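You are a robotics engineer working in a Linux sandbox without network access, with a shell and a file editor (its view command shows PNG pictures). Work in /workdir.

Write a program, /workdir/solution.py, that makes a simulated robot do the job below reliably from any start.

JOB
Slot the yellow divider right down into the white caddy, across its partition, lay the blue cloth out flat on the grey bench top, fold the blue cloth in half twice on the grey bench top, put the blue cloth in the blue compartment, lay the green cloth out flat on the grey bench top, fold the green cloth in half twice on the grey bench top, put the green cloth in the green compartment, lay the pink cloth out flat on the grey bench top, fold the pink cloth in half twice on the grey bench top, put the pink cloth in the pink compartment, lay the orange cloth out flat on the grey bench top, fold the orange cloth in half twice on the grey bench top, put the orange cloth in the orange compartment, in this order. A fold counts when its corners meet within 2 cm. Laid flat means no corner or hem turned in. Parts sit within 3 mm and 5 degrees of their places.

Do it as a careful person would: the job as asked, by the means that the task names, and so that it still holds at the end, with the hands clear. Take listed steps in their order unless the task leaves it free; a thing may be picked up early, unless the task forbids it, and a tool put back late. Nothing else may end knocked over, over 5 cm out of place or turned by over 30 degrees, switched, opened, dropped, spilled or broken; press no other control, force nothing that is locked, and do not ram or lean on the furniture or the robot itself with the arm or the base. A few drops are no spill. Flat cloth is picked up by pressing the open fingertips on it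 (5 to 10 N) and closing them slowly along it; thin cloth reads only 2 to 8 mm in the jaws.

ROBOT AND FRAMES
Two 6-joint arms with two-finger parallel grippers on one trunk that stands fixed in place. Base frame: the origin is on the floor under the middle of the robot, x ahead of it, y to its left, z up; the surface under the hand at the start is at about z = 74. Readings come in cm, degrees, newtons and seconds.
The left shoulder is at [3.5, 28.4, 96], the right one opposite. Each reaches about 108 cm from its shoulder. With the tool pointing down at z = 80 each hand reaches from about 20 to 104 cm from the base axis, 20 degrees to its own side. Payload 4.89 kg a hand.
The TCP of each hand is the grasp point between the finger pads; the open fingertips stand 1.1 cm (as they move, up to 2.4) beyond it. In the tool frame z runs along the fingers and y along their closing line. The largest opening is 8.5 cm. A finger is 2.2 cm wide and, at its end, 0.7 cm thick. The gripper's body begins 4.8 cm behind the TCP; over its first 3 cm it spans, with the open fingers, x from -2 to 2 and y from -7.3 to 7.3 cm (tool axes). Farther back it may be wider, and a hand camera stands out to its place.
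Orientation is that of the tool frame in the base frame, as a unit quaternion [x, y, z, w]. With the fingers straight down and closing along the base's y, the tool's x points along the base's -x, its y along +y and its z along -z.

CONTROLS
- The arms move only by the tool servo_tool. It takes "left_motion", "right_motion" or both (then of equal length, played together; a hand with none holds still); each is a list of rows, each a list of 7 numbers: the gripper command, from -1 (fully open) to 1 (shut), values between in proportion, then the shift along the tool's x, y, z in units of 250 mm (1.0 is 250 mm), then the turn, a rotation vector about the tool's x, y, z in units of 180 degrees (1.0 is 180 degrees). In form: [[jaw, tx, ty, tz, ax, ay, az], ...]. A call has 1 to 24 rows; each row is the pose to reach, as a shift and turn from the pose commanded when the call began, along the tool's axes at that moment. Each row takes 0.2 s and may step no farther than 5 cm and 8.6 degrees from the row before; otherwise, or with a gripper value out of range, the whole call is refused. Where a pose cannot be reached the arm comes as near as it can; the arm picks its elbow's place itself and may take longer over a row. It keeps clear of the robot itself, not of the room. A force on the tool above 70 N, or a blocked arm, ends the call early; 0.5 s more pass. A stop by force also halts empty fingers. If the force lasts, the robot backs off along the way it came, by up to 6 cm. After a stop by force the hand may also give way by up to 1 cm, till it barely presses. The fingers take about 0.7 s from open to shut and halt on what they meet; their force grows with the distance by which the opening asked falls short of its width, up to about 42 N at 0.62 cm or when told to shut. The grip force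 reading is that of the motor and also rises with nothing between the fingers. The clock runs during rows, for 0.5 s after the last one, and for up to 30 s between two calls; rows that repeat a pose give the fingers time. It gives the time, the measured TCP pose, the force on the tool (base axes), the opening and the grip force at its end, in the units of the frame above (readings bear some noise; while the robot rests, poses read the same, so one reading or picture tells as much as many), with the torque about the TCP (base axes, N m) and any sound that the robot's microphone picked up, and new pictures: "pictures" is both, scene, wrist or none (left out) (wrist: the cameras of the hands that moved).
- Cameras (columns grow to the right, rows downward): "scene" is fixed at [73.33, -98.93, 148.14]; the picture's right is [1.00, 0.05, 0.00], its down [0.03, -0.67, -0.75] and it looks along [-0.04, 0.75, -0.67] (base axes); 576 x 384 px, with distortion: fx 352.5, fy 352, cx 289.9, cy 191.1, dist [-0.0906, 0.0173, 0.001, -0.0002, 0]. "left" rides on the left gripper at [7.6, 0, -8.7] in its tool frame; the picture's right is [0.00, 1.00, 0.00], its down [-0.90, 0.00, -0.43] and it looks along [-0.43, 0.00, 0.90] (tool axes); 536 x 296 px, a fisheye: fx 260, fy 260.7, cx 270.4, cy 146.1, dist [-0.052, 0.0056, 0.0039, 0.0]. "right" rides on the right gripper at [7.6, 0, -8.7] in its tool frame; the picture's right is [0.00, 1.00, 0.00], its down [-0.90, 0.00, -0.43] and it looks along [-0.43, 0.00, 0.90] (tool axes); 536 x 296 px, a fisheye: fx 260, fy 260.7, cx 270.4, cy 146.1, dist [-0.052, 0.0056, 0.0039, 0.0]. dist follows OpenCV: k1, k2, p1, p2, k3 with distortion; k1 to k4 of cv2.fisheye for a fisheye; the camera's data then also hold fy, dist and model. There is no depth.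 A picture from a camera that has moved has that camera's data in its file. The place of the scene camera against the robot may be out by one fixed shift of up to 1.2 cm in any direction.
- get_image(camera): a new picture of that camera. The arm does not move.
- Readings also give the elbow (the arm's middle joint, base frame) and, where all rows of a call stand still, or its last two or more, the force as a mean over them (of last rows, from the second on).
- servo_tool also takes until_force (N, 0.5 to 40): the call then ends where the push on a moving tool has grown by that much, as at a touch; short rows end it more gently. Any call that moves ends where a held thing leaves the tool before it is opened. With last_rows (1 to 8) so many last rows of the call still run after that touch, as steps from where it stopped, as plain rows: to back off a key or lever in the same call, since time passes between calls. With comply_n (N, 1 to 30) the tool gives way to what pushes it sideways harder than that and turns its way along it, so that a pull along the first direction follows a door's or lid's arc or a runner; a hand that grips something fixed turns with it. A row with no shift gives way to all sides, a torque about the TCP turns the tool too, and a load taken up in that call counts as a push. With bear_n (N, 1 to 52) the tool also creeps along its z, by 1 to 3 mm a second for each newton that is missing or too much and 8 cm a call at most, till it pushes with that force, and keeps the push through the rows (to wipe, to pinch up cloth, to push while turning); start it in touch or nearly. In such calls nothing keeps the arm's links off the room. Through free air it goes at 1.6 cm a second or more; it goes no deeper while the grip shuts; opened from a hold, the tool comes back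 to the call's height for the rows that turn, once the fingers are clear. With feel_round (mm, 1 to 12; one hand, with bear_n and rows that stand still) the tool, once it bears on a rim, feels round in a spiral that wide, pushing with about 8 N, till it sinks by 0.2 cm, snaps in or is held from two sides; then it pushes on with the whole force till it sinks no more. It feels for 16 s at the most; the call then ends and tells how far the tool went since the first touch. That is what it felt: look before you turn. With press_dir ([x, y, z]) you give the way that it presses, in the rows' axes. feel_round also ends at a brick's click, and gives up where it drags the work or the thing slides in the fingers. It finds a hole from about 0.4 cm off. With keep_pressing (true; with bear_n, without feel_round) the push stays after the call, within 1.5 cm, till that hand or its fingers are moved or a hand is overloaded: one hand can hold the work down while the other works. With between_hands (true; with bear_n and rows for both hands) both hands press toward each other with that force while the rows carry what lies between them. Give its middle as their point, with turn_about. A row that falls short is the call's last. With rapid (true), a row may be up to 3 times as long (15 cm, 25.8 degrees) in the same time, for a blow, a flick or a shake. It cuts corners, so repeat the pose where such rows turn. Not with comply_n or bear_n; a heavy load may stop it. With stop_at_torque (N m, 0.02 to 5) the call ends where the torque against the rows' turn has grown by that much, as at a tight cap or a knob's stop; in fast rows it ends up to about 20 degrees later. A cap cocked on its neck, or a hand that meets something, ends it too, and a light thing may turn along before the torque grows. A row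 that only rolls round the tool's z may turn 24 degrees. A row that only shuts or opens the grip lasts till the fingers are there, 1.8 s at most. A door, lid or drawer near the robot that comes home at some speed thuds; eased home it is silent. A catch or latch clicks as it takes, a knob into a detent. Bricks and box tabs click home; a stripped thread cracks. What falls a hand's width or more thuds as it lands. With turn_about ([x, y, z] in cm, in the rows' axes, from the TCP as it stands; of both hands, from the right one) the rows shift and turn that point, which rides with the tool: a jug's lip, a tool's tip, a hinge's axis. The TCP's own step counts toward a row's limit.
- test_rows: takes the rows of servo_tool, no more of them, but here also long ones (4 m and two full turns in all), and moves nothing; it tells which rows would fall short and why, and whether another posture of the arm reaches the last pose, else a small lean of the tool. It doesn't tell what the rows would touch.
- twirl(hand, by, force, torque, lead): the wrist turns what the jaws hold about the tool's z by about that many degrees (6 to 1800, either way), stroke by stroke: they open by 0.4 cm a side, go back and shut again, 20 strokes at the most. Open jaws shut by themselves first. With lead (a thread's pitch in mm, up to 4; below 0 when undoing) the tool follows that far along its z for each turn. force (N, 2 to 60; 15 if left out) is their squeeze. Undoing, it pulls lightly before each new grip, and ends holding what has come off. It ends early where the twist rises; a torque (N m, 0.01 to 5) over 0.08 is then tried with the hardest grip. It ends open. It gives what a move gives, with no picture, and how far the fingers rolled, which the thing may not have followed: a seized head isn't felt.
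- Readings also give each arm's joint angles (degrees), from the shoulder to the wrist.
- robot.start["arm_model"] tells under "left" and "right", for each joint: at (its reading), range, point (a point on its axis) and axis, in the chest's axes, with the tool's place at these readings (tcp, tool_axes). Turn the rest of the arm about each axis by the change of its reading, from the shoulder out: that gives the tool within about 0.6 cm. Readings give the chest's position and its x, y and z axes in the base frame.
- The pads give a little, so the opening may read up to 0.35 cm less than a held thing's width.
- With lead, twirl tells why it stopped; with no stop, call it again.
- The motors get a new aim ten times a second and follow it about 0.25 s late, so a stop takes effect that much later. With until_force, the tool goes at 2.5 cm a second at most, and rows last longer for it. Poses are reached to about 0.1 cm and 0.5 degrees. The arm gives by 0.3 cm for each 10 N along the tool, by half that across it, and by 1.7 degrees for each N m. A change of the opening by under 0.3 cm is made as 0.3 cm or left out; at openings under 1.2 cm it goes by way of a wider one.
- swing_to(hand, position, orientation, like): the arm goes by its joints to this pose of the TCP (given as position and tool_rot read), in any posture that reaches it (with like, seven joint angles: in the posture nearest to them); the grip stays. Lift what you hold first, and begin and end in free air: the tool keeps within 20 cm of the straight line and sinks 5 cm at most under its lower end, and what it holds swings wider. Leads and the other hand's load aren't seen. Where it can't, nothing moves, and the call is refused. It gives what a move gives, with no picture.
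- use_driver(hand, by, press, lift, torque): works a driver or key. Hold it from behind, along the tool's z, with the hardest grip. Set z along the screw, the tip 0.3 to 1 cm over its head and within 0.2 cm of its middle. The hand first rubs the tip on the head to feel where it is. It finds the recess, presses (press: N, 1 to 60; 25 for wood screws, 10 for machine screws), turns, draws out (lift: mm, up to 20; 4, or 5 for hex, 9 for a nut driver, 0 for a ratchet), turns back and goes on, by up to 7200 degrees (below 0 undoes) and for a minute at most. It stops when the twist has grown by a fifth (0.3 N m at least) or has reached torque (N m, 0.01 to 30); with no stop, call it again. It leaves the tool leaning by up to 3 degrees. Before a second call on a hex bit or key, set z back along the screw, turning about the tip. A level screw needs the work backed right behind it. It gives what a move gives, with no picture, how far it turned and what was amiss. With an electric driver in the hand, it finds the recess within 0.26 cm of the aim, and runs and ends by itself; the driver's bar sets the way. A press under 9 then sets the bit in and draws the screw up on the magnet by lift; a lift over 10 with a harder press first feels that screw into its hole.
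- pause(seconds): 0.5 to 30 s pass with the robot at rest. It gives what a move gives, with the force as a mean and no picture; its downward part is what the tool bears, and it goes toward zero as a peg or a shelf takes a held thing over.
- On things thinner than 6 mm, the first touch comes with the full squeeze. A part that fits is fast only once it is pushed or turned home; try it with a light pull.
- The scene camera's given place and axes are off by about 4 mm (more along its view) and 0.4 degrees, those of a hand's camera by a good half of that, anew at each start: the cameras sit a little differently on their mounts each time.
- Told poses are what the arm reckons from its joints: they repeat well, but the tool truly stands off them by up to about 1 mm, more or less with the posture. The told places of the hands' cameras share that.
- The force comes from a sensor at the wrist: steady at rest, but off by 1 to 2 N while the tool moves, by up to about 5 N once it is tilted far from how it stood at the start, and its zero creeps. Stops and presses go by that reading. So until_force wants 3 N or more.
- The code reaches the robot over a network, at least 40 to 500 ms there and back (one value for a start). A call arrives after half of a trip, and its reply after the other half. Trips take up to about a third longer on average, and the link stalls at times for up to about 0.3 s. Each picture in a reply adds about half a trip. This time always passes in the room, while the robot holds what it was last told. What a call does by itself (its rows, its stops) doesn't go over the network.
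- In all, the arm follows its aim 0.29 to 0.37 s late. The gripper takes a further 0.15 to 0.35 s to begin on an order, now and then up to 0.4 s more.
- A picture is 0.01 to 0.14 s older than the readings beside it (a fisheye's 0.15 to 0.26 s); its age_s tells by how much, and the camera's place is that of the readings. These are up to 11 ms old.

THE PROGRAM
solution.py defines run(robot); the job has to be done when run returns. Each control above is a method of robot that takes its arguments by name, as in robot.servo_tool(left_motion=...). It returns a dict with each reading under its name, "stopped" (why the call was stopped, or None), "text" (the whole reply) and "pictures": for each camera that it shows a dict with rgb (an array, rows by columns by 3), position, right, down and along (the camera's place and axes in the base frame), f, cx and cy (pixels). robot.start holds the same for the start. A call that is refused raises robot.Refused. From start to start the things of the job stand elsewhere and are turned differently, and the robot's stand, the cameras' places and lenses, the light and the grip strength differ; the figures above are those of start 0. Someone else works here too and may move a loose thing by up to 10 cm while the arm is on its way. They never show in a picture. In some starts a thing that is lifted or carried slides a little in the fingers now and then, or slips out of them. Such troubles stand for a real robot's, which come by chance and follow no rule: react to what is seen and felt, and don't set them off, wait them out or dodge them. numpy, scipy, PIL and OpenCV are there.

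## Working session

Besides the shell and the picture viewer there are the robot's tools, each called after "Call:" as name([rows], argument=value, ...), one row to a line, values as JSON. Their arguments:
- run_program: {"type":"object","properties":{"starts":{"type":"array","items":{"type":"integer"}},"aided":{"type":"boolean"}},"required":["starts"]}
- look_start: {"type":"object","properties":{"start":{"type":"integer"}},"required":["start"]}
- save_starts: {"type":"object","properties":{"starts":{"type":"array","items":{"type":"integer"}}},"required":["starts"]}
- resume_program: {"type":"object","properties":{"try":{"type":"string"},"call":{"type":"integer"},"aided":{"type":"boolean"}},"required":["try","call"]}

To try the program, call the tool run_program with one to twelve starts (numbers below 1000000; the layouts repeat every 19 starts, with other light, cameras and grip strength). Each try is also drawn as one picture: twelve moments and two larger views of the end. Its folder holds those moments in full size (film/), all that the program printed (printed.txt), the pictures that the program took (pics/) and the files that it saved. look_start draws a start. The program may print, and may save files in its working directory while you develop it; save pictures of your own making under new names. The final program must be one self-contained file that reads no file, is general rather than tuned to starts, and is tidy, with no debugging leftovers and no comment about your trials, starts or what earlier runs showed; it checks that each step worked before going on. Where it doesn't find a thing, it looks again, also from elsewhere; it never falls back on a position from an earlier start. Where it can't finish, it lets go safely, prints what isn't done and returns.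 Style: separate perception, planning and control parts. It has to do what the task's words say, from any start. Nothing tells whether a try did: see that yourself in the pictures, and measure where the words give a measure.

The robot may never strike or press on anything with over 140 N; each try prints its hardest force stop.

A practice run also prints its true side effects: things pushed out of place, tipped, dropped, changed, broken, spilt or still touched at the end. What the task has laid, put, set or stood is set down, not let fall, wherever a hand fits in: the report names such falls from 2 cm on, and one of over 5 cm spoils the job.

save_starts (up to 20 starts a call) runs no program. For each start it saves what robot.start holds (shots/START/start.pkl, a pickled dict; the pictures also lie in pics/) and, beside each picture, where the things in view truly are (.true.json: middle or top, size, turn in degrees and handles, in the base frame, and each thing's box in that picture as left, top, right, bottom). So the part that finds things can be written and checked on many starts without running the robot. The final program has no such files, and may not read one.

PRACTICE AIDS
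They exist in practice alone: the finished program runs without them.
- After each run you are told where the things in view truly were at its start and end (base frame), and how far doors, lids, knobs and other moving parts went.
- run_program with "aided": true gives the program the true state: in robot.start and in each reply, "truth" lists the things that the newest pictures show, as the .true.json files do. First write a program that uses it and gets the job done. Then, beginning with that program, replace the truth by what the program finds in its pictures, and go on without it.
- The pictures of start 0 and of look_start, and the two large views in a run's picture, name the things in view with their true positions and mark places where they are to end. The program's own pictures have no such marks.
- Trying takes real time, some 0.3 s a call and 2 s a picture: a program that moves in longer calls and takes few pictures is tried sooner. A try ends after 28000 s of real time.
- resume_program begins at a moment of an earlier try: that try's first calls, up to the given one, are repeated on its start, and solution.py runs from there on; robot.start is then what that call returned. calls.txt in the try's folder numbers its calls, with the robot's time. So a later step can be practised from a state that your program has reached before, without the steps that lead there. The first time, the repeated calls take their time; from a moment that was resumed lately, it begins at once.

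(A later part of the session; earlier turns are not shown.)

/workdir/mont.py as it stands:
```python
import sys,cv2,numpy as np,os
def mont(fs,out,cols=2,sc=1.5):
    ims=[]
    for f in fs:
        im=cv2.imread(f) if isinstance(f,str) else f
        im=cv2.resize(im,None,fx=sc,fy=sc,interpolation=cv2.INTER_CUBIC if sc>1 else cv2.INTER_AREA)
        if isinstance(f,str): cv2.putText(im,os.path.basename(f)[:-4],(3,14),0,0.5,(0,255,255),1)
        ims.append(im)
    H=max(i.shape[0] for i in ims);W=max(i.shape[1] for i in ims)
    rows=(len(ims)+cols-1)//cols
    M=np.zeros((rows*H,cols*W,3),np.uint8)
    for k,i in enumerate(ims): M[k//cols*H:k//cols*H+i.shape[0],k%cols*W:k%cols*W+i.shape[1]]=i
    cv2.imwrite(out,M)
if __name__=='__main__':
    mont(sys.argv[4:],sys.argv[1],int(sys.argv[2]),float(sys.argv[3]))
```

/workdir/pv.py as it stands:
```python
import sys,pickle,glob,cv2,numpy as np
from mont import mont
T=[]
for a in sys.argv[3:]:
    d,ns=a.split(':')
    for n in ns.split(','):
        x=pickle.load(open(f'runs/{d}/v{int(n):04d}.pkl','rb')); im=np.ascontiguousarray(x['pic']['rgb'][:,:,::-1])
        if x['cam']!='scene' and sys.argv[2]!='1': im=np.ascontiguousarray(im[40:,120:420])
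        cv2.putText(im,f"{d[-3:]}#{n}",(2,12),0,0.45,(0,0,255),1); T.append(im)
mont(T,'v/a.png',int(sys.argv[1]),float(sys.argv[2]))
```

```bash
cd /workdir; tail -4 runs/032_start209/log.txt | cut -c1-330; python3 pv.py 3 1 032_start212:51,56,64 032_start213:49,52,59
```

```text
  #51 trial><lambda>>look right
  #52 330s t=139.0 trial>lay>follow | r [69.56, 7.83, 81.03] F[-1.8, 0.0, 0.8] w0.32 g34.9
  #53 334s t=140.1 trial>lay>follow>arrive | r [70.08, 7.62, 80.26] F[-2.0, -0.7, 0.9] w0.32 g34.4
RES ^^^^^^^^^   File "solution.py", line 1244, in follow     raise Trouble(stopped) <run_path>.Trouble: a hand fell short of its goal 
```

View /workdir/v/a.png

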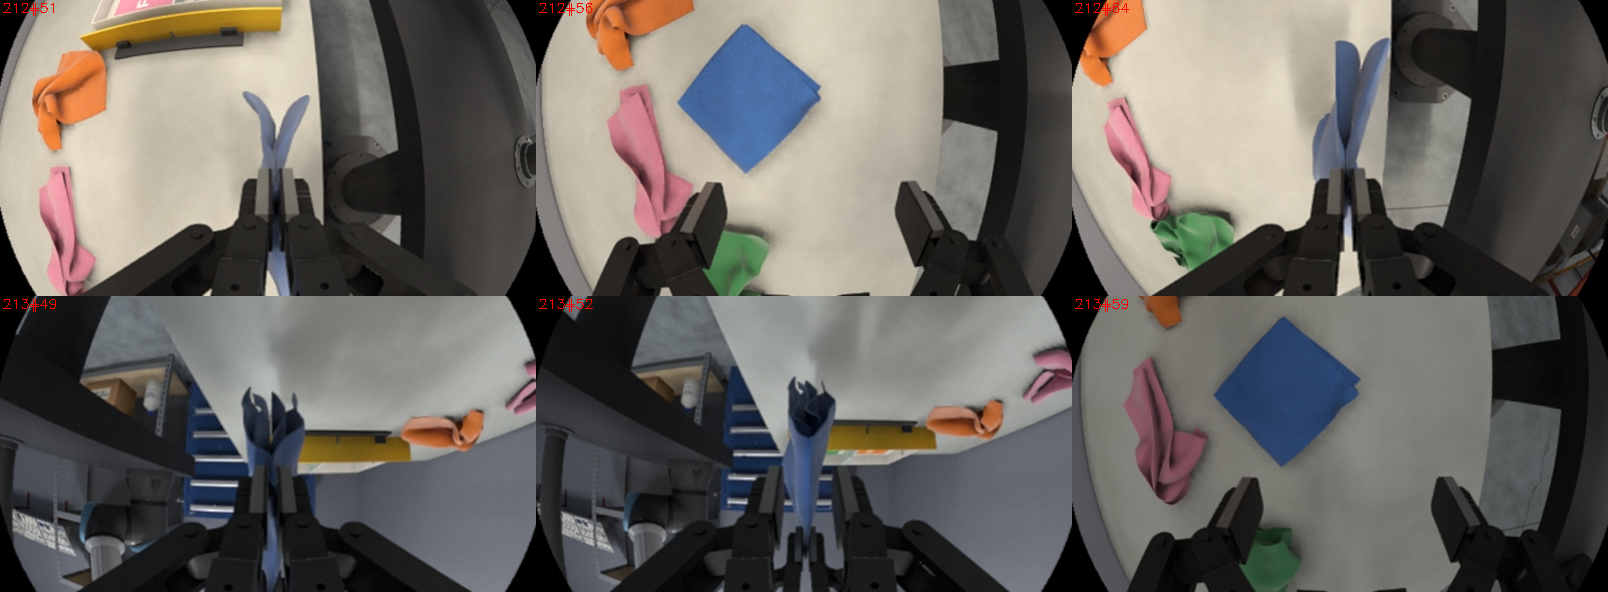

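```bash
cd /workdir && ls && ls src && wc -l src/*.py && cat build.sh
```

```text
__pycache__
build.sh
col.py
d1.py
ed.py
film.py
hang.py
lg.sh
lib.py
lk.sh
ml.sh
mock.py
mont.py
old
peek.py
pics
pl.py
pv.py
res.sh
rr.sh
runs
sheet.py
shots
solution.py
src
start0
t1.py
t10.py
t11.py
t12.py
t2.py
t3.py
t4.py
t5.py
t6.py
t7.py
t8.py
t9.py
tv.py
v
ws.py
z.py
zj.py
zz.py
base0.py
cap.py
dev.py
dev2.py
dev3.py
e.py
e1.py
e10.py
e11.py
e12.py
e13.py
e14.py
e15.py
e16.py
e17.py
e18.py
e19.py
e2.py
e20.py
e3.py
e4.py
e5.py
e6.py
e7.py
e8.py
e9.py
ex.py
geo.py
p0_head.py
p1_percep.py
p2_cloth.py
p3_plan.py
p4_clothplan.py
p5_control.py
p6_hands.py
p7_job.py
    84 src/base0.py
     1 src/cap.py
    38 src/dev.py
    55 src/dev2.py
     8 src/dev3.py
   119 src/e.py
    20 src/e1.py
    14 src/e10.py
    13 src/e11.py
    12 src/e12.py
    24 src/e13.py
    48 src/e14.py
    68 src/e15.py
    59 src/e16.py
    90 src/e17.py
    93 src/e18.py
    63 src/e19.py
    30 src/e2.py
    83 src/e20.py
    25 src/e3.py
    33 src/e4.py
    39 src/e5.py
    77 src/e6.py
    27 src/e7.py
    36 src/e8.py
    37 src/e9.py
    82 src/ex.py
    25 src/geo.py
    92 src/p0_head.py
   302 src/p1_percep.py
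   232 src/p2_cloth.py
   170 src/p3_plan.py
   333 src/p4_clothplan.py
   126 src/p5_control.py
   222 src/p6_hands.py
   245 src/p7_job.py
  3025 total
#!/bin/bash
cd /workdir
if [ -n "$1" ]; then cat src/p[0-9]*.py src/dev.py src/dev2.py src/dev3.py src/$1 > solution.py; else cat src/p[0-9]*.py > solution.py; fi
cat src/p[0-9]*.py > lib.py
python3 -m py_compile solution.py
```

```bash
cd /workdir && cat src/e20.py
```

```text
OFFS = [(0,0),(0,5),(-5,0),(-15,0),(-10,0),(0,10),(5,0),(-10,5),(0,-5),(5,5),(-10,-5),(5,-10)]
def prelude(robot):
    lo = Lookout(Hands(Arms(robot), Reach(robot.start))); lo.survey()
    lo.bench.solids["stand"] = rectangle(lo.caddy.position + [0, 21, 0], 0, 34, 5)
    s = ClothStep(lo, "blue"); s.moves = iter(range(6)); s.leeway = 5
    s.near = np.array(TRUTH["blue cloth"]["centre"][:2])
    return lo, s
def first(s):
    H = s.hands
    c = s.lay_flat()
    spot = s.spot(); plan = H.choose(p for p in first_folds(c, spot, s.room(), s.laid) if -125 < heading(p.track.way) < -55); note_sides(s.colour, plan, 1)
    H.fold(plan); s.note_laid(spot, plan)
    return s.see(42, 0.4)
@dataclass(frozen=True)
class OverEdge(Laying):
    brink: float = 0.0
    def hanging(self, clearance=2.5): return self.track.at(self.brink - 4, self.free + clearance + 0.5)
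    def descent(self):
        at = self.track.at
        return [at(self.brink - 4, 4), at(self.brink, 2.5), at(-1.5, 2.5, self.tilt), at(0, self.height, self.tilt)]
_un = Cloth.unevenness
Cloth.unevenness = lambda self: _un(self) - 0.3 * (_un(self) > 0)
DROP = 15.2
def o_grips(cloth, open_corner, reach):
    k = int(np.argmax((cloth.frame - cloth.frame.mean(0)) @ open_corner)); rear, front = cloth.frame[k], cloth.frame[k - 2]
    way = unit(front - rear); place = at_height(front - 2.6 * way, reach.bench_z)
    for hand, quarter in itertools.product(HANDS, (90, -90)):
        yield hand, quarter, Track(place, way, {hand: wrap(heading(way) + quarter, about=reach.bearing(hand, place))})
def report(s, tag, open_corner, hang, *more):
    cloth = s.see(30, 0.7); e = cloth.second_fold_error(open_corner)
    print("\nRES", tag, _N[0], *more, "hang", fmt(hang), layers("blue", s.laid), f"E{e:.1f}", "top", round(TRUTH["blue cloth"]["top_z"] - 74, 1)); return cloth
def trial(robot):
    lo, s = prelude(robot); H, A = s.hands, s.arms
    v = VARS[OFFS.index(which(robot)) % len(VARS)]; print("VAR", v); edge = 43 + which(robot)[0]
    doubled = first(s); spot = s.spot(); options = []; free = 10.3
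    for (line, swing), splay in itertools.product(midlines(doubled.frame, spot[2], 1.5), (6, 9, 12, 16, 20)):
        if line.span < CLOTH_SIDE / 2 and line.sense == 1:
            line = replace(line, splay=splay)
            track = line.moved(spot, -swing, free + 0.7 - CLOTH_SIDE / 4)
            options.append((5 * splay + abs(swing), (line, Laying(line.at(0, 0.3, 0, 5.3), track, free, 8, 0, 0.7))))
    options = in_order(options)
    plan = H.choose(p for _, p in options); line = next(l for l, p in options if p is plan); note_sides("blue", plan, 2)
    ch = max(HANDS, key=lambda h: plan.grips[h].xy @ s.laid); oh = OTHER[ch]; t = plan.track
    u = t.sense * SIDE[oh] * leftward(t.way)
    hanging = lambda h: (A.look(h), A.pose(h).tips[2] - corners_of("blue")[order(), 2])[1]
    poses = plan.grips
    H.travel(*({hand: pose.raised(height) for hand, pose in poses.items()} for height in (0.9, 0.4, 0.18)))
    A.shut(poses, rows=8, bear_n=7); A.move(H.lifts(poses, 0.25, 0.3, 0.35, 0.5)); w = f"{A.width(oh):.2f}/{A.width(ch):.2f}"
    single = Laying({ch: poses[ch]}, Track(spot + 12 * at_height(t.way, 0), t.way, {ch: t.yaws[ch]}, t.sense, 0, t.splay - 46), DROP, 6, 0, 0.5)
    if v == "A":
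        A.open([oh], 2.4); A.move(H.lifts([oh], 4)); A.move([{oh: s.reach.rest(oh, A.pose(oh).yaw)}])
        up = replace(line, yaws={ch: line.yaws[ch]}, span=0, splay=t.splay - 46).at(0, DROP + 1.5)
        A.follow([up, single.hanging()], step=2); hang = hanging(ch); H.lay(single); plan = single; open_corner = -t.way
    elif v == "B":
        A.follow(plan.ascent(s.reach), step=2.7); top = single.hanging()[ch]
        def tilted(a):
            c, n = direction(a); z = top.tips[2] - 0.6
            return {ch: touching(top.tips[:2], z, t.yaws[ch], 0, (a - t.splay) * u), oh: touching(top.tips[:2] + c * t.span * u, z - n * t.span - 0.3 * n, t.yaws[oh], 0, (a + t.splay) * u)}
        A.follow([tilted(a) for a in (0, 12, 24, 35, 46)], step=2.7); A.look(oh)
        A.open([oh], 2.4); q = A.pose(oh); A.move([{oh: q.but(position=q.position - 5 * q.axes[:, 2])}]); A.look(oh); A.move([{oh: s.reach.rest(oh, q.yaw)}])
        hang = hanging(ch); H.lay(single); plan = single; open_corner = -t.way
    else:
        A.follow(plan.ascent(s.reach), step=2.7); hang = hanging(ch); H.lay(plan); open_corner = unit(u - t.way)
    s.note_laid(spot, plan); cloth = report(s, v, open_corner, hang, w)
    options = []
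    for hand, quarter, crease in o_grips(cloth, open_corner, s.reach):
        track = crease.moved(spot, wrap(-heading(crease.way)), 11)
        options.append((abs(track.yaws[hand]) + 50 * (hand == "left"), Stowing(crease.at(2, 0.2, 5, 4.5), track, DROP, 6, 0, 0.7, crease)))
    plan = H.choose(in_order(options)); (hand,) = plan.grips
    H.clamp(plan.crease); A.look(hand); A.follow(plan.ascent(s.reach)[:1] + [plan.hanging()], step=2.7); hang = hanging(hand); A.look("scene"); w = A.width(hand); H.lay(plan)
    s.note_laid(spot, plan); open_corner = -plan.track.way; cloth = report(s, "    re", open_corner, hang, w)
    options = []; goal = lo.caddy.to_base([*LABELS["blue"], 0])
    for hand, quarter, crease in o_grips(cloth, open_corner, s.reach):
        track = crease.moved(goal, wrap(heading(lo.caddy.position - goal) - heading(crease.way)), 6.8)
        options.append((abs(track.yaws[hand]) + 50 * (hand == "left"), Stowing(crease.at(2, 0.2, 5, 4.5), track, DROP, 3, 0, 1.0, crease)))
    plan = H.choose(in_order(options)); (hand,) = plan.grips
    H.clamp(plan.crease); A.follow(plan.ascent(s.reach), step=2.7); hang = hanging(hand); w = A.width(hand); H.lay(plan); lo.look_down(goal[:2], 30)
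    print("\nRES     st", _N[0], w, "hang", fmt(hang), layers("blue", plan.track.way))
def run(robot):
    try: trial(Spy(robot))
    except Stop: print("VAR STOP")
    except Exception: print("RES", _tb.format_exc()[-130:].replace("\n", " "))
VARS = ["A", "B", "C"]
```

```bash
cd /workdir && cat src/p0_head.py src/p3_plan.py src/p5_control.py
```

```text
"""Slots the divider into the caddy, then lays out, folds and puts away four cloths.

Parts: geometry, perception, planning, control and the job itself. Units: cm, degrees, newtons.
"""
import contextlib
import itertools
from dataclasses import dataclass, replace
from functools import cached_property

import cv2
import numpy as np
from scipy import ndimage
from scipy.optimize import least_squares
from scipy.spatial.transform import Rotation

HANDS = ("left", "right")
SIDE = {"left": 1.0, "right": -1.0}
OTHER = {"left": "right", "right": "left"}
CLOTHS = ("blue", "green", "pink", "orange")

NOMINAL_BENCH_Z = 74.0
FULL_OPENING = 8.5
LEAST_OPENING = 1.4  # the fingers reach narrower openings only by a slow detour
FINGERTIP = 2.4  # how far the shut fingertips stand beyond the TCP

# The caddy in its own frame, whose x runs along the divider's slot.
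CADDY_SIDE, CADDY_HEIGHT, CADDY_FLOOR = 34.0, 4.0, 0.45
LABEL_SIDE = 13.0
LABELS = {"blue": (-8.4, 8.4), "green": (-8.4, -8.4), "pink": (8.4, 8.4), "orange": (8.4, -8.4)}
DIVIDER_SIZE = np.array([33.0, 0.4, 5.2])
STAND_SIZE = (22.0, 5.0)
CLOTH_SIDE = 25.5


class Trouble(Exception):
    """A step did not go as planned."""


# ======================================================================================
# Geometry
# ======================================================================================

def turn(axis, degrees):
    return Rotation.from_euler(axis, degrees, degrees=True).as_matrix()


def norm(v):
    return np.linalg.norm(v, axis=-1)


def unit(v):
    v = np.asarray(v, float)
    return v / (norm(v)[..., None] + 1e-12)


def heading(v):
    return float(np.degrees(np.arctan2(v[1], v[0])))


def direction(degrees):
    return np.array([np.cos(np.radians(degrees)), np.sin(np.radians(degrees))])


def leftward(v):
    return np.stack([-v[..., 1], v[..., 0]], -1)


def cross(a, b):
    return a[..., 0] * b[..., 1] - a[..., 1] * b[..., 0]


def wrap(angle, period=360.0, about=0.0):
    return (angle - about + period / 2) % period - period / 2 + about


def at_height(xy, z):
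    xy = np.asarray(xy, float)[..., :2]
    return np.concatenate([xy, np.full(xy.shape[:-1] + (1,), z)], -1)


def rectangle(centre, yaw, length, width):
    """The corners of a rectangle, anticlockwise."""
    u = direction(yaw)
    signs = np.array([[1, 1], [-1, 1], [-1, -1], [1, -1]]) / 2
    return np.asarray(centre)[:2] + (signs * [length, width]) @ np.array([u, leftward(u)])


def along_sides(polygon, count):
    """So many evenly spaced points on each side of a polygon."""
    return np.vstack(np.linspace(polygon, np.roll(polygon, -1, 0), count, endpoint=False))


# ======================================================================================
# Planning
# ======================================================================================

CAMERA_IN_TOOL = np.array([7.6, 0.0, -8.7])
FINGERTIP_HALF_SIZE = np.array([1.1, 0.7])
FINGER_RISE = 1.3  # how far the fingertips draw back as they open


@dataclass(frozen=True)
class Pose:
    """A pose of a hand. At yaw 0 and lean 0 the fingers point down and close along the base's y;
    a positive lean swings them away from the hand's camera."""
    position: np.ndarray
    yaw: float = 0.0
    lean: float = 0.0
    opening: float = FULL_OPENING
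    roll: float = 0.0

    @property
    def axes(self):
        return turn("ZYX", [self.yaw, -self.lean, self.roll]) @ np.diag([-1.0, 1.0, -1.0])

    @property
    def xy(self):
        return self.position[:2]

    @property
    def tips(self):
        return self.position + (FINGERTIP - FINGER_RISE * (self.opening / FULL_OPENING) ** 2) * self.axes[:, 2]

    def but(self, **changes):
        return replace(self, **changes)

    def at(self, xy=None, z=None):
        return self.but(position=at_height(self.xy if xy is None else xy, self.position[2] if z is None else z))

    def raised(self, by):
        return self.at(z=self.position[2] + by)

    def toward(self, other, share):
        return Pose(*(a + share * (b - a) for a, b in zip(vars(self).values(), vars(other).values())))


def touching(xy, z, yaw, opening=0.0, tilt=(0.0, 0.0)):
    """The pose that has the fingertips over a place and their lowest edge at a height.

    'tilt' points the way that the wrist leans; its length is the angle.
    """
    pose = Pose(at_height(xy, z), yaw, -direction(yaw) @ tilt, opening, -leftward(direction(yaw)) @ tilt)
    edge = abs(pose.axes[2, :2]) @ (FINGERTIP_HALF_SIZE + [0, opening / 2])
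    return pose.but(position=2 * pose.position - pose.tips).raised(edge)


def viewpoint(xy, z, yaw=0.0, lean=-14.0):
    """The pose that puts the hand's camera over a place, which then shows clear of the fingers."""
    pose = Pose(at_height(xy, z), yaw, lean)
    return pose.but(position=pose.position - pose.axes @ CAMERA_IN_TOOL)


class Reach:
    """A simple model of the two arms: what they reach and how near they come to each other."""

    def __init__(self, start):
        self.bench_z = NOMINAL_BENCH_Z
        self.base = {}
        for hand in HANDS:
            model = start["arm_model"][hand]
            joints = np.array(model["point"]) + start["chest position"]
            tcp = np.array(model["tcp"]) + start["chest position"]
            sideways = np.array(model["axis"][1])
            in_plane = joints - np.outer(joints @ sideways, sideways)
            self.base[hand] = joints[0]
            self.length = norm(in_plane[3] - in_plane[1]) + norm(in_plane[4] - in_plane[3])
            self.offset = abs((joints[5] - joints[0]) @ sideways)
            self.hand_length = abs((joints[5] - tcp) @ model["axis"][6])
            self.wrist_length = abs((joints[6] - joints[5]) @ model["axis"][5])

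    def wrist(self, pose):
        return pose.position - self.hand_length * pose.axes[:, 2]

    def bearing(self, hand, xy):
        """The heading of the arm's plane; the hand can turn nearly half a turn either way from it."""
        ray = np.asarray(xy)[:2] - self.base[hand][:2]
        return heading(ray) + SIDE[hand] * np.degrees(np.arcsin(min(1.0, self.offset / norm(ray))))

    def spare(self, hand, pose):
        """How much of the arm's length is left over in this pose."""
        ray = self.wrist(pose) - self.base[hand]
        forward = np.sqrt(max(norm(ray[:2]) ** 2 - self.offset ** 2, 0.0)) - self.wrist_length
        return self.length - np.hypot(forward, ray[2])

    def reaches(self, hand, pose):
        wrist = self.wrist(pose)
        return (wrist[0] > self.base[hand][0] + 16.5 and self.spare(hand, pose) > 2.5
                and abs(pose.yaw - self.bearing(hand, wrist)) < 165)

    def allows(self, *stages):
        return all(all(self.reaches(*item) for item in poses.items()) and self.gap(self.with_rests(poses)) > 1.5
                   for poses in stages)

    def passes(self, first, last):
        """Whether the arms keep clear of each other on the straight way between two pairs of poses."""
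        least = min(3.3, self.gap(first), max(self.gap(last), 1.5)) - 0.3
        return all(self.gap({hand: first[hand].toward(last[hand], share) for hand in HANDS}) > least
                   for share in np.linspace(0.1, 1, 10))

    def drawn_in(self, hand, pose):
        """The pose, moved toward the arm's base as far as it takes to reach it with ease."""
        for _ in range(60):
            if self.spare(hand, pose) > 4:
                break
            pose = pose.at(pose.xy + unit(self.base[hand][:2] - pose.xy))
        return pose

    def balls(self, hand, pose):
        """Middles and radii of balls that cover the hand, its camera, the wrist and the forearm."""
        wrist = self.wrist(pose)
        forward = at_height(direction(self.bearing(hand, wrist)), 0)
        outward = SIDE[hand] * at_height(leftward(forward), 0)
        bend = wrist - self.wrist_length * forward
        spread = 2.0 + pose.opening / 3
        in_tool = [(0, pose.opening / 2, 0), (0, -pose.opening / 2, 0), (0, spread, -6), (0, -spread, -6),
                   CAMERA_IN_TOOL, (0, 0, -12), (0, 0, -18)]
        on_arm = [wrist, (wrist + bend) / 2, bend, bend + 6 * outward]
        on_arm += [bend + self.offset * outward - back * forward for back in (0, 8, 16)]
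        middles = np.vstack([pose.position + np.array(in_tool) @ pose.axes.T, on_arm])
        return middles, np.array([2.0, 2.0, 2.8, 2.8, 3.2, 4.8, 4.8] + [5.0] * len(on_arm))

    def gap(self, poses):
        """The least distance between the two arms."""
        (a, radii_a), (b, radii_b) = (self.balls(hand, poses[hand]) for hand in HANDS)
        return float((norm(a[:, None] - b) - radii_a[:, None] - radii_b).min())

    def rest(self, hand, yaw=0.0):
        """A pose out of the way of the other hand and of its camera."""
        return Pose(at_height(self.base[hand][:2] + [40.0, SIDE[hand] * 8.0], self.bench_z + 30),
                    float(np.clip(yaw, -120, 120)))

    def with_rests(self, poses, now=None):
        return {hand: poses.get(hand) or self.rest(hand, now[hand].yaw if now else 0.0) for hand in HANDS}

    def route(self, now, goals):
        """The stages that take the hands to goals, over the things on the bench and round each other."""
        goals = self.with_rests(goals, now)
        clear = self.bench_z + FINGERTIP + 7
        first, last = ({hand: pose.at(z=max(pose.position[2], clear)) for hand, pose in poses.items()}
                       for poses in (now, goals))
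        ways = [[]] + [[{**first, hand: last[hand]}] for hand in HANDS]
        for hand in HANDS:
            aside = self.rest(hand, first[hand].yaw)
            ways.append([{**first, hand: aside}, {**last, hand: aside}])
        apart = [self.with_rests({}, poses) for poses in (first, last)]
        via = next((via for via in ways if all(map(self.passes, [first] + via, via + [last]))), apart)
        stages = [first]
        for stage in (*via, last):
            midway = {hand: stages[-1][hand].toward(stage[hand], 0.5) for hand in HANDS}
            if min(self.spare(*item) for item in midway.items()) < 2.5:
                stages.append({hand: self.drawn_in(hand, pose) for hand, pose in midway.items()})
            stages.append(stage)
        return stages + [goals]

    def lookout(self, hand, xy, z, yaw):
        """The pose, turned as little as may be from a yaw, from which a hand looks down on a place."""
        wished = [viewpoint(xy, z, angle) for angle in range(-120, 121, 30)]
        options = [(self.drawn_in(hand, pose), pose) for pose in wished]
        return min(((norm(pose.xy - wish.xy) + abs(pose.yaw - yaw) / 30, pose) for pose, wish in options
                    if self.allows({hand: pose})), key=lambda option: option[0], default=(np.inf, None))


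# ======================================================================================
# Control
# ======================================================================================

class Arms:
    """Moves the hands through poses of the base frame, and takes pictures."""

    MOST_ROWS = 24

    def __init__(self, robot):
        self.robot = robot
        self.reply = robot.start
        self.opening = {hand: self.width(hand) if self.width(hand) > 1.0 else 0.0 for hand in HANDS}
        self.tint = {}
        self.mount_error = {}

    def width(self, hand):
        return min(self.reply[f"{hand}_gripper_width"], FULL_OPENING)

    def pose(self, hand):
        axes = Rotation.from_quat(self.reply[f"{hand}_tool_rot"]).as_matrix()
        yaw, pitch, roll = Rotation.from_matrix(axes @ np.diag([-1.0, 1.0, -1.0])).as_euler("ZYX", degrees=True)
        joints = self.reply[f"{hand}_joint angles"]
        yaw = wrap(yaw, about=SIDE[hand] * (joints[-1] - joints[0]))
        return Pose(np.array(self.reply[f"{hand}_position"], float), yaw, -pitch, self.opening[hand], roll)

    def poses(self, hands=HANDS):
        return {hand: self.pose(hand) for hand in hands}

    def view_of(self, camera, picture):
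        if camera not in self.tint:
            self.tint[camera] = View.tint_of(picture)
        return View(picture, self.tint[camera], self.mount_error.get(camera))

    def look(self, camera):
        return self.view_of(camera, self.robot.get_image(camera=camera)["pictures"][camera])

    def jaw_command(self, opening):
        return 1 - 2 * np.clip(opening, LEAST_OPENING, FULL_OPENING) / FULL_OPENING if opening > 0.01 else 1.0

    def rows(self, paths):
        """The controls' arguments for equally long lists of poses, one row for each."""
        motions = {}
        for hand, now in self.poses(paths).items():
            rows, turned = motions.setdefault(f"{hand}_motion", []), np.zeros(3)
            for pose in paths[hand]:
                short = Rotation.from_matrix(now.axes.T @ pose.axes).as_rotvec() / np.pi
                long = short - 2 * unit(short)
                turned = short if norm(short - turned) <= norm(long - turned) else long
                shift = now.axes.T @ (pose.position - now.position) / 25.0
                rows.append(np.r_[self.jaw_command(pose.opening), shift, turned].tolist())
        return motions

    def paths(self, stages, step, step_turn=8.0):
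        """Divides the straight ways between stages into rows. Each stage gives poses for the same hands."""
        paths = {hand: [pose] for hand, pose in self.poses(stages[0]).items()}
        for stage in stages:
            legs = {hand: (paths[hand][-1], stage[hand]) for hand in paths}
            count = int(np.ceil(max(max(norm(b.position - a.position) / step, 1,
                                        np.hypot(abs(b.yaw - a.yaw) + abs(b.roll - a.roll), b.lean - a.lean) / step_turn)
                                    for a, b in legs.values())))
            for hand, (a, b) in legs.items():
                paths[hand] += [a.toward(b, (row + 1) / count) for row in range(count)]
        return {hand: path[1:] for hand, path in paths.items()}

    def can_follow(self, stages):
        """Asks the robot whether the arms would get through the stages."""
        paths = {hand: path[:self.MOST_ROWS] for hand, path in self.paths(stages, 100, 120).items()}
        try:
            reply = self.robot.test_rows(**self.rows(paths))
        except self.robot.Refused:
            return True
        return not any(f"{hand} hand would fall short" in reply for hand in HANDS)

    def play(self, paths, **options):
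        """Plays equally long lists of poses. Gives why it stopped, or None."""
        try:
            self.reply = self.robot.servo_tool(**self.rows(paths), **options)
        except self.robot.Refused as refusal:
            raise Trouble(f"a move was refused ({refusal})") from refusal
        for hand, path in paths.items():
            self.opening[hand] = path[-1].opening
        return self.reply["stopped"]

    def move(self, stages, step=4.5, **options):
        """Moves hands together along straight lines through stages. Gives why it stopped, or None."""
        paths = self.paths(stages, step)
        while any(paths.values()):
            part = {hand: path[:self.MOST_ROWS] for hand, path in paths.items()}
            stopped, done = self.play(part, **options), self.MOST_ROWS
            if stopped and "left the tool" in stopped and any(self.opening[hand] > 0 for hand in part):
                done = int(np.argmin(sum(norm([pose.position for pose in path] - self.pose(hand).position)
                                         for hand, path in part.items())))
            elif stopped:
                return stopped
            elif "bear_n" not in options and not self.arrive({hand: path[-1] for hand, path in part.items()}, step):
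                return "a hand fell short of its goal"
            paths = {hand: path[done:] for hand, path in paths.items()}
        return None

    def is_at(self, hand, goal):
        now = self.pose(hand)
        return norm(now.position - goal.position) < 1.0 and abs(now.yaw - goal.yaw) + abs(now.lean - goal.lean) < 5

    def arrive(self, goals, step):
        """Whether the hands are at their goals, or get there at a second go."""
        if not all(self.is_at(*item) for item in goals.items()):
            self.play({hand: path[:self.MOST_ROWS] for hand, path in self.paths([goals] * 2, step).items()})
        return all(self.is_at(*item) for item in goals.items())

    def follow(self, stages, **options):
        """A move that has to reach its end."""
        stopped = self.move(stages, **options)
        if stopped:
            raise Trouble(stopped)

    def shut(self, hands, rows=3, **options):
        """Shuts the fingers in even steps, with the hands at rest."""
        return self.play({hand: [now.but(opening=width) for width in
                                 (*np.linspace(now.opening, LEAST_OPENING, rows), 0.0, 0.0)]
                          for hand, now in self.poses(hands).items()}, **options)

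    def open(self, hands, opening):
        self.play({hand: [now.but(opening=opening)] * 2 for hand, now in self.poses(hands).items()})
```

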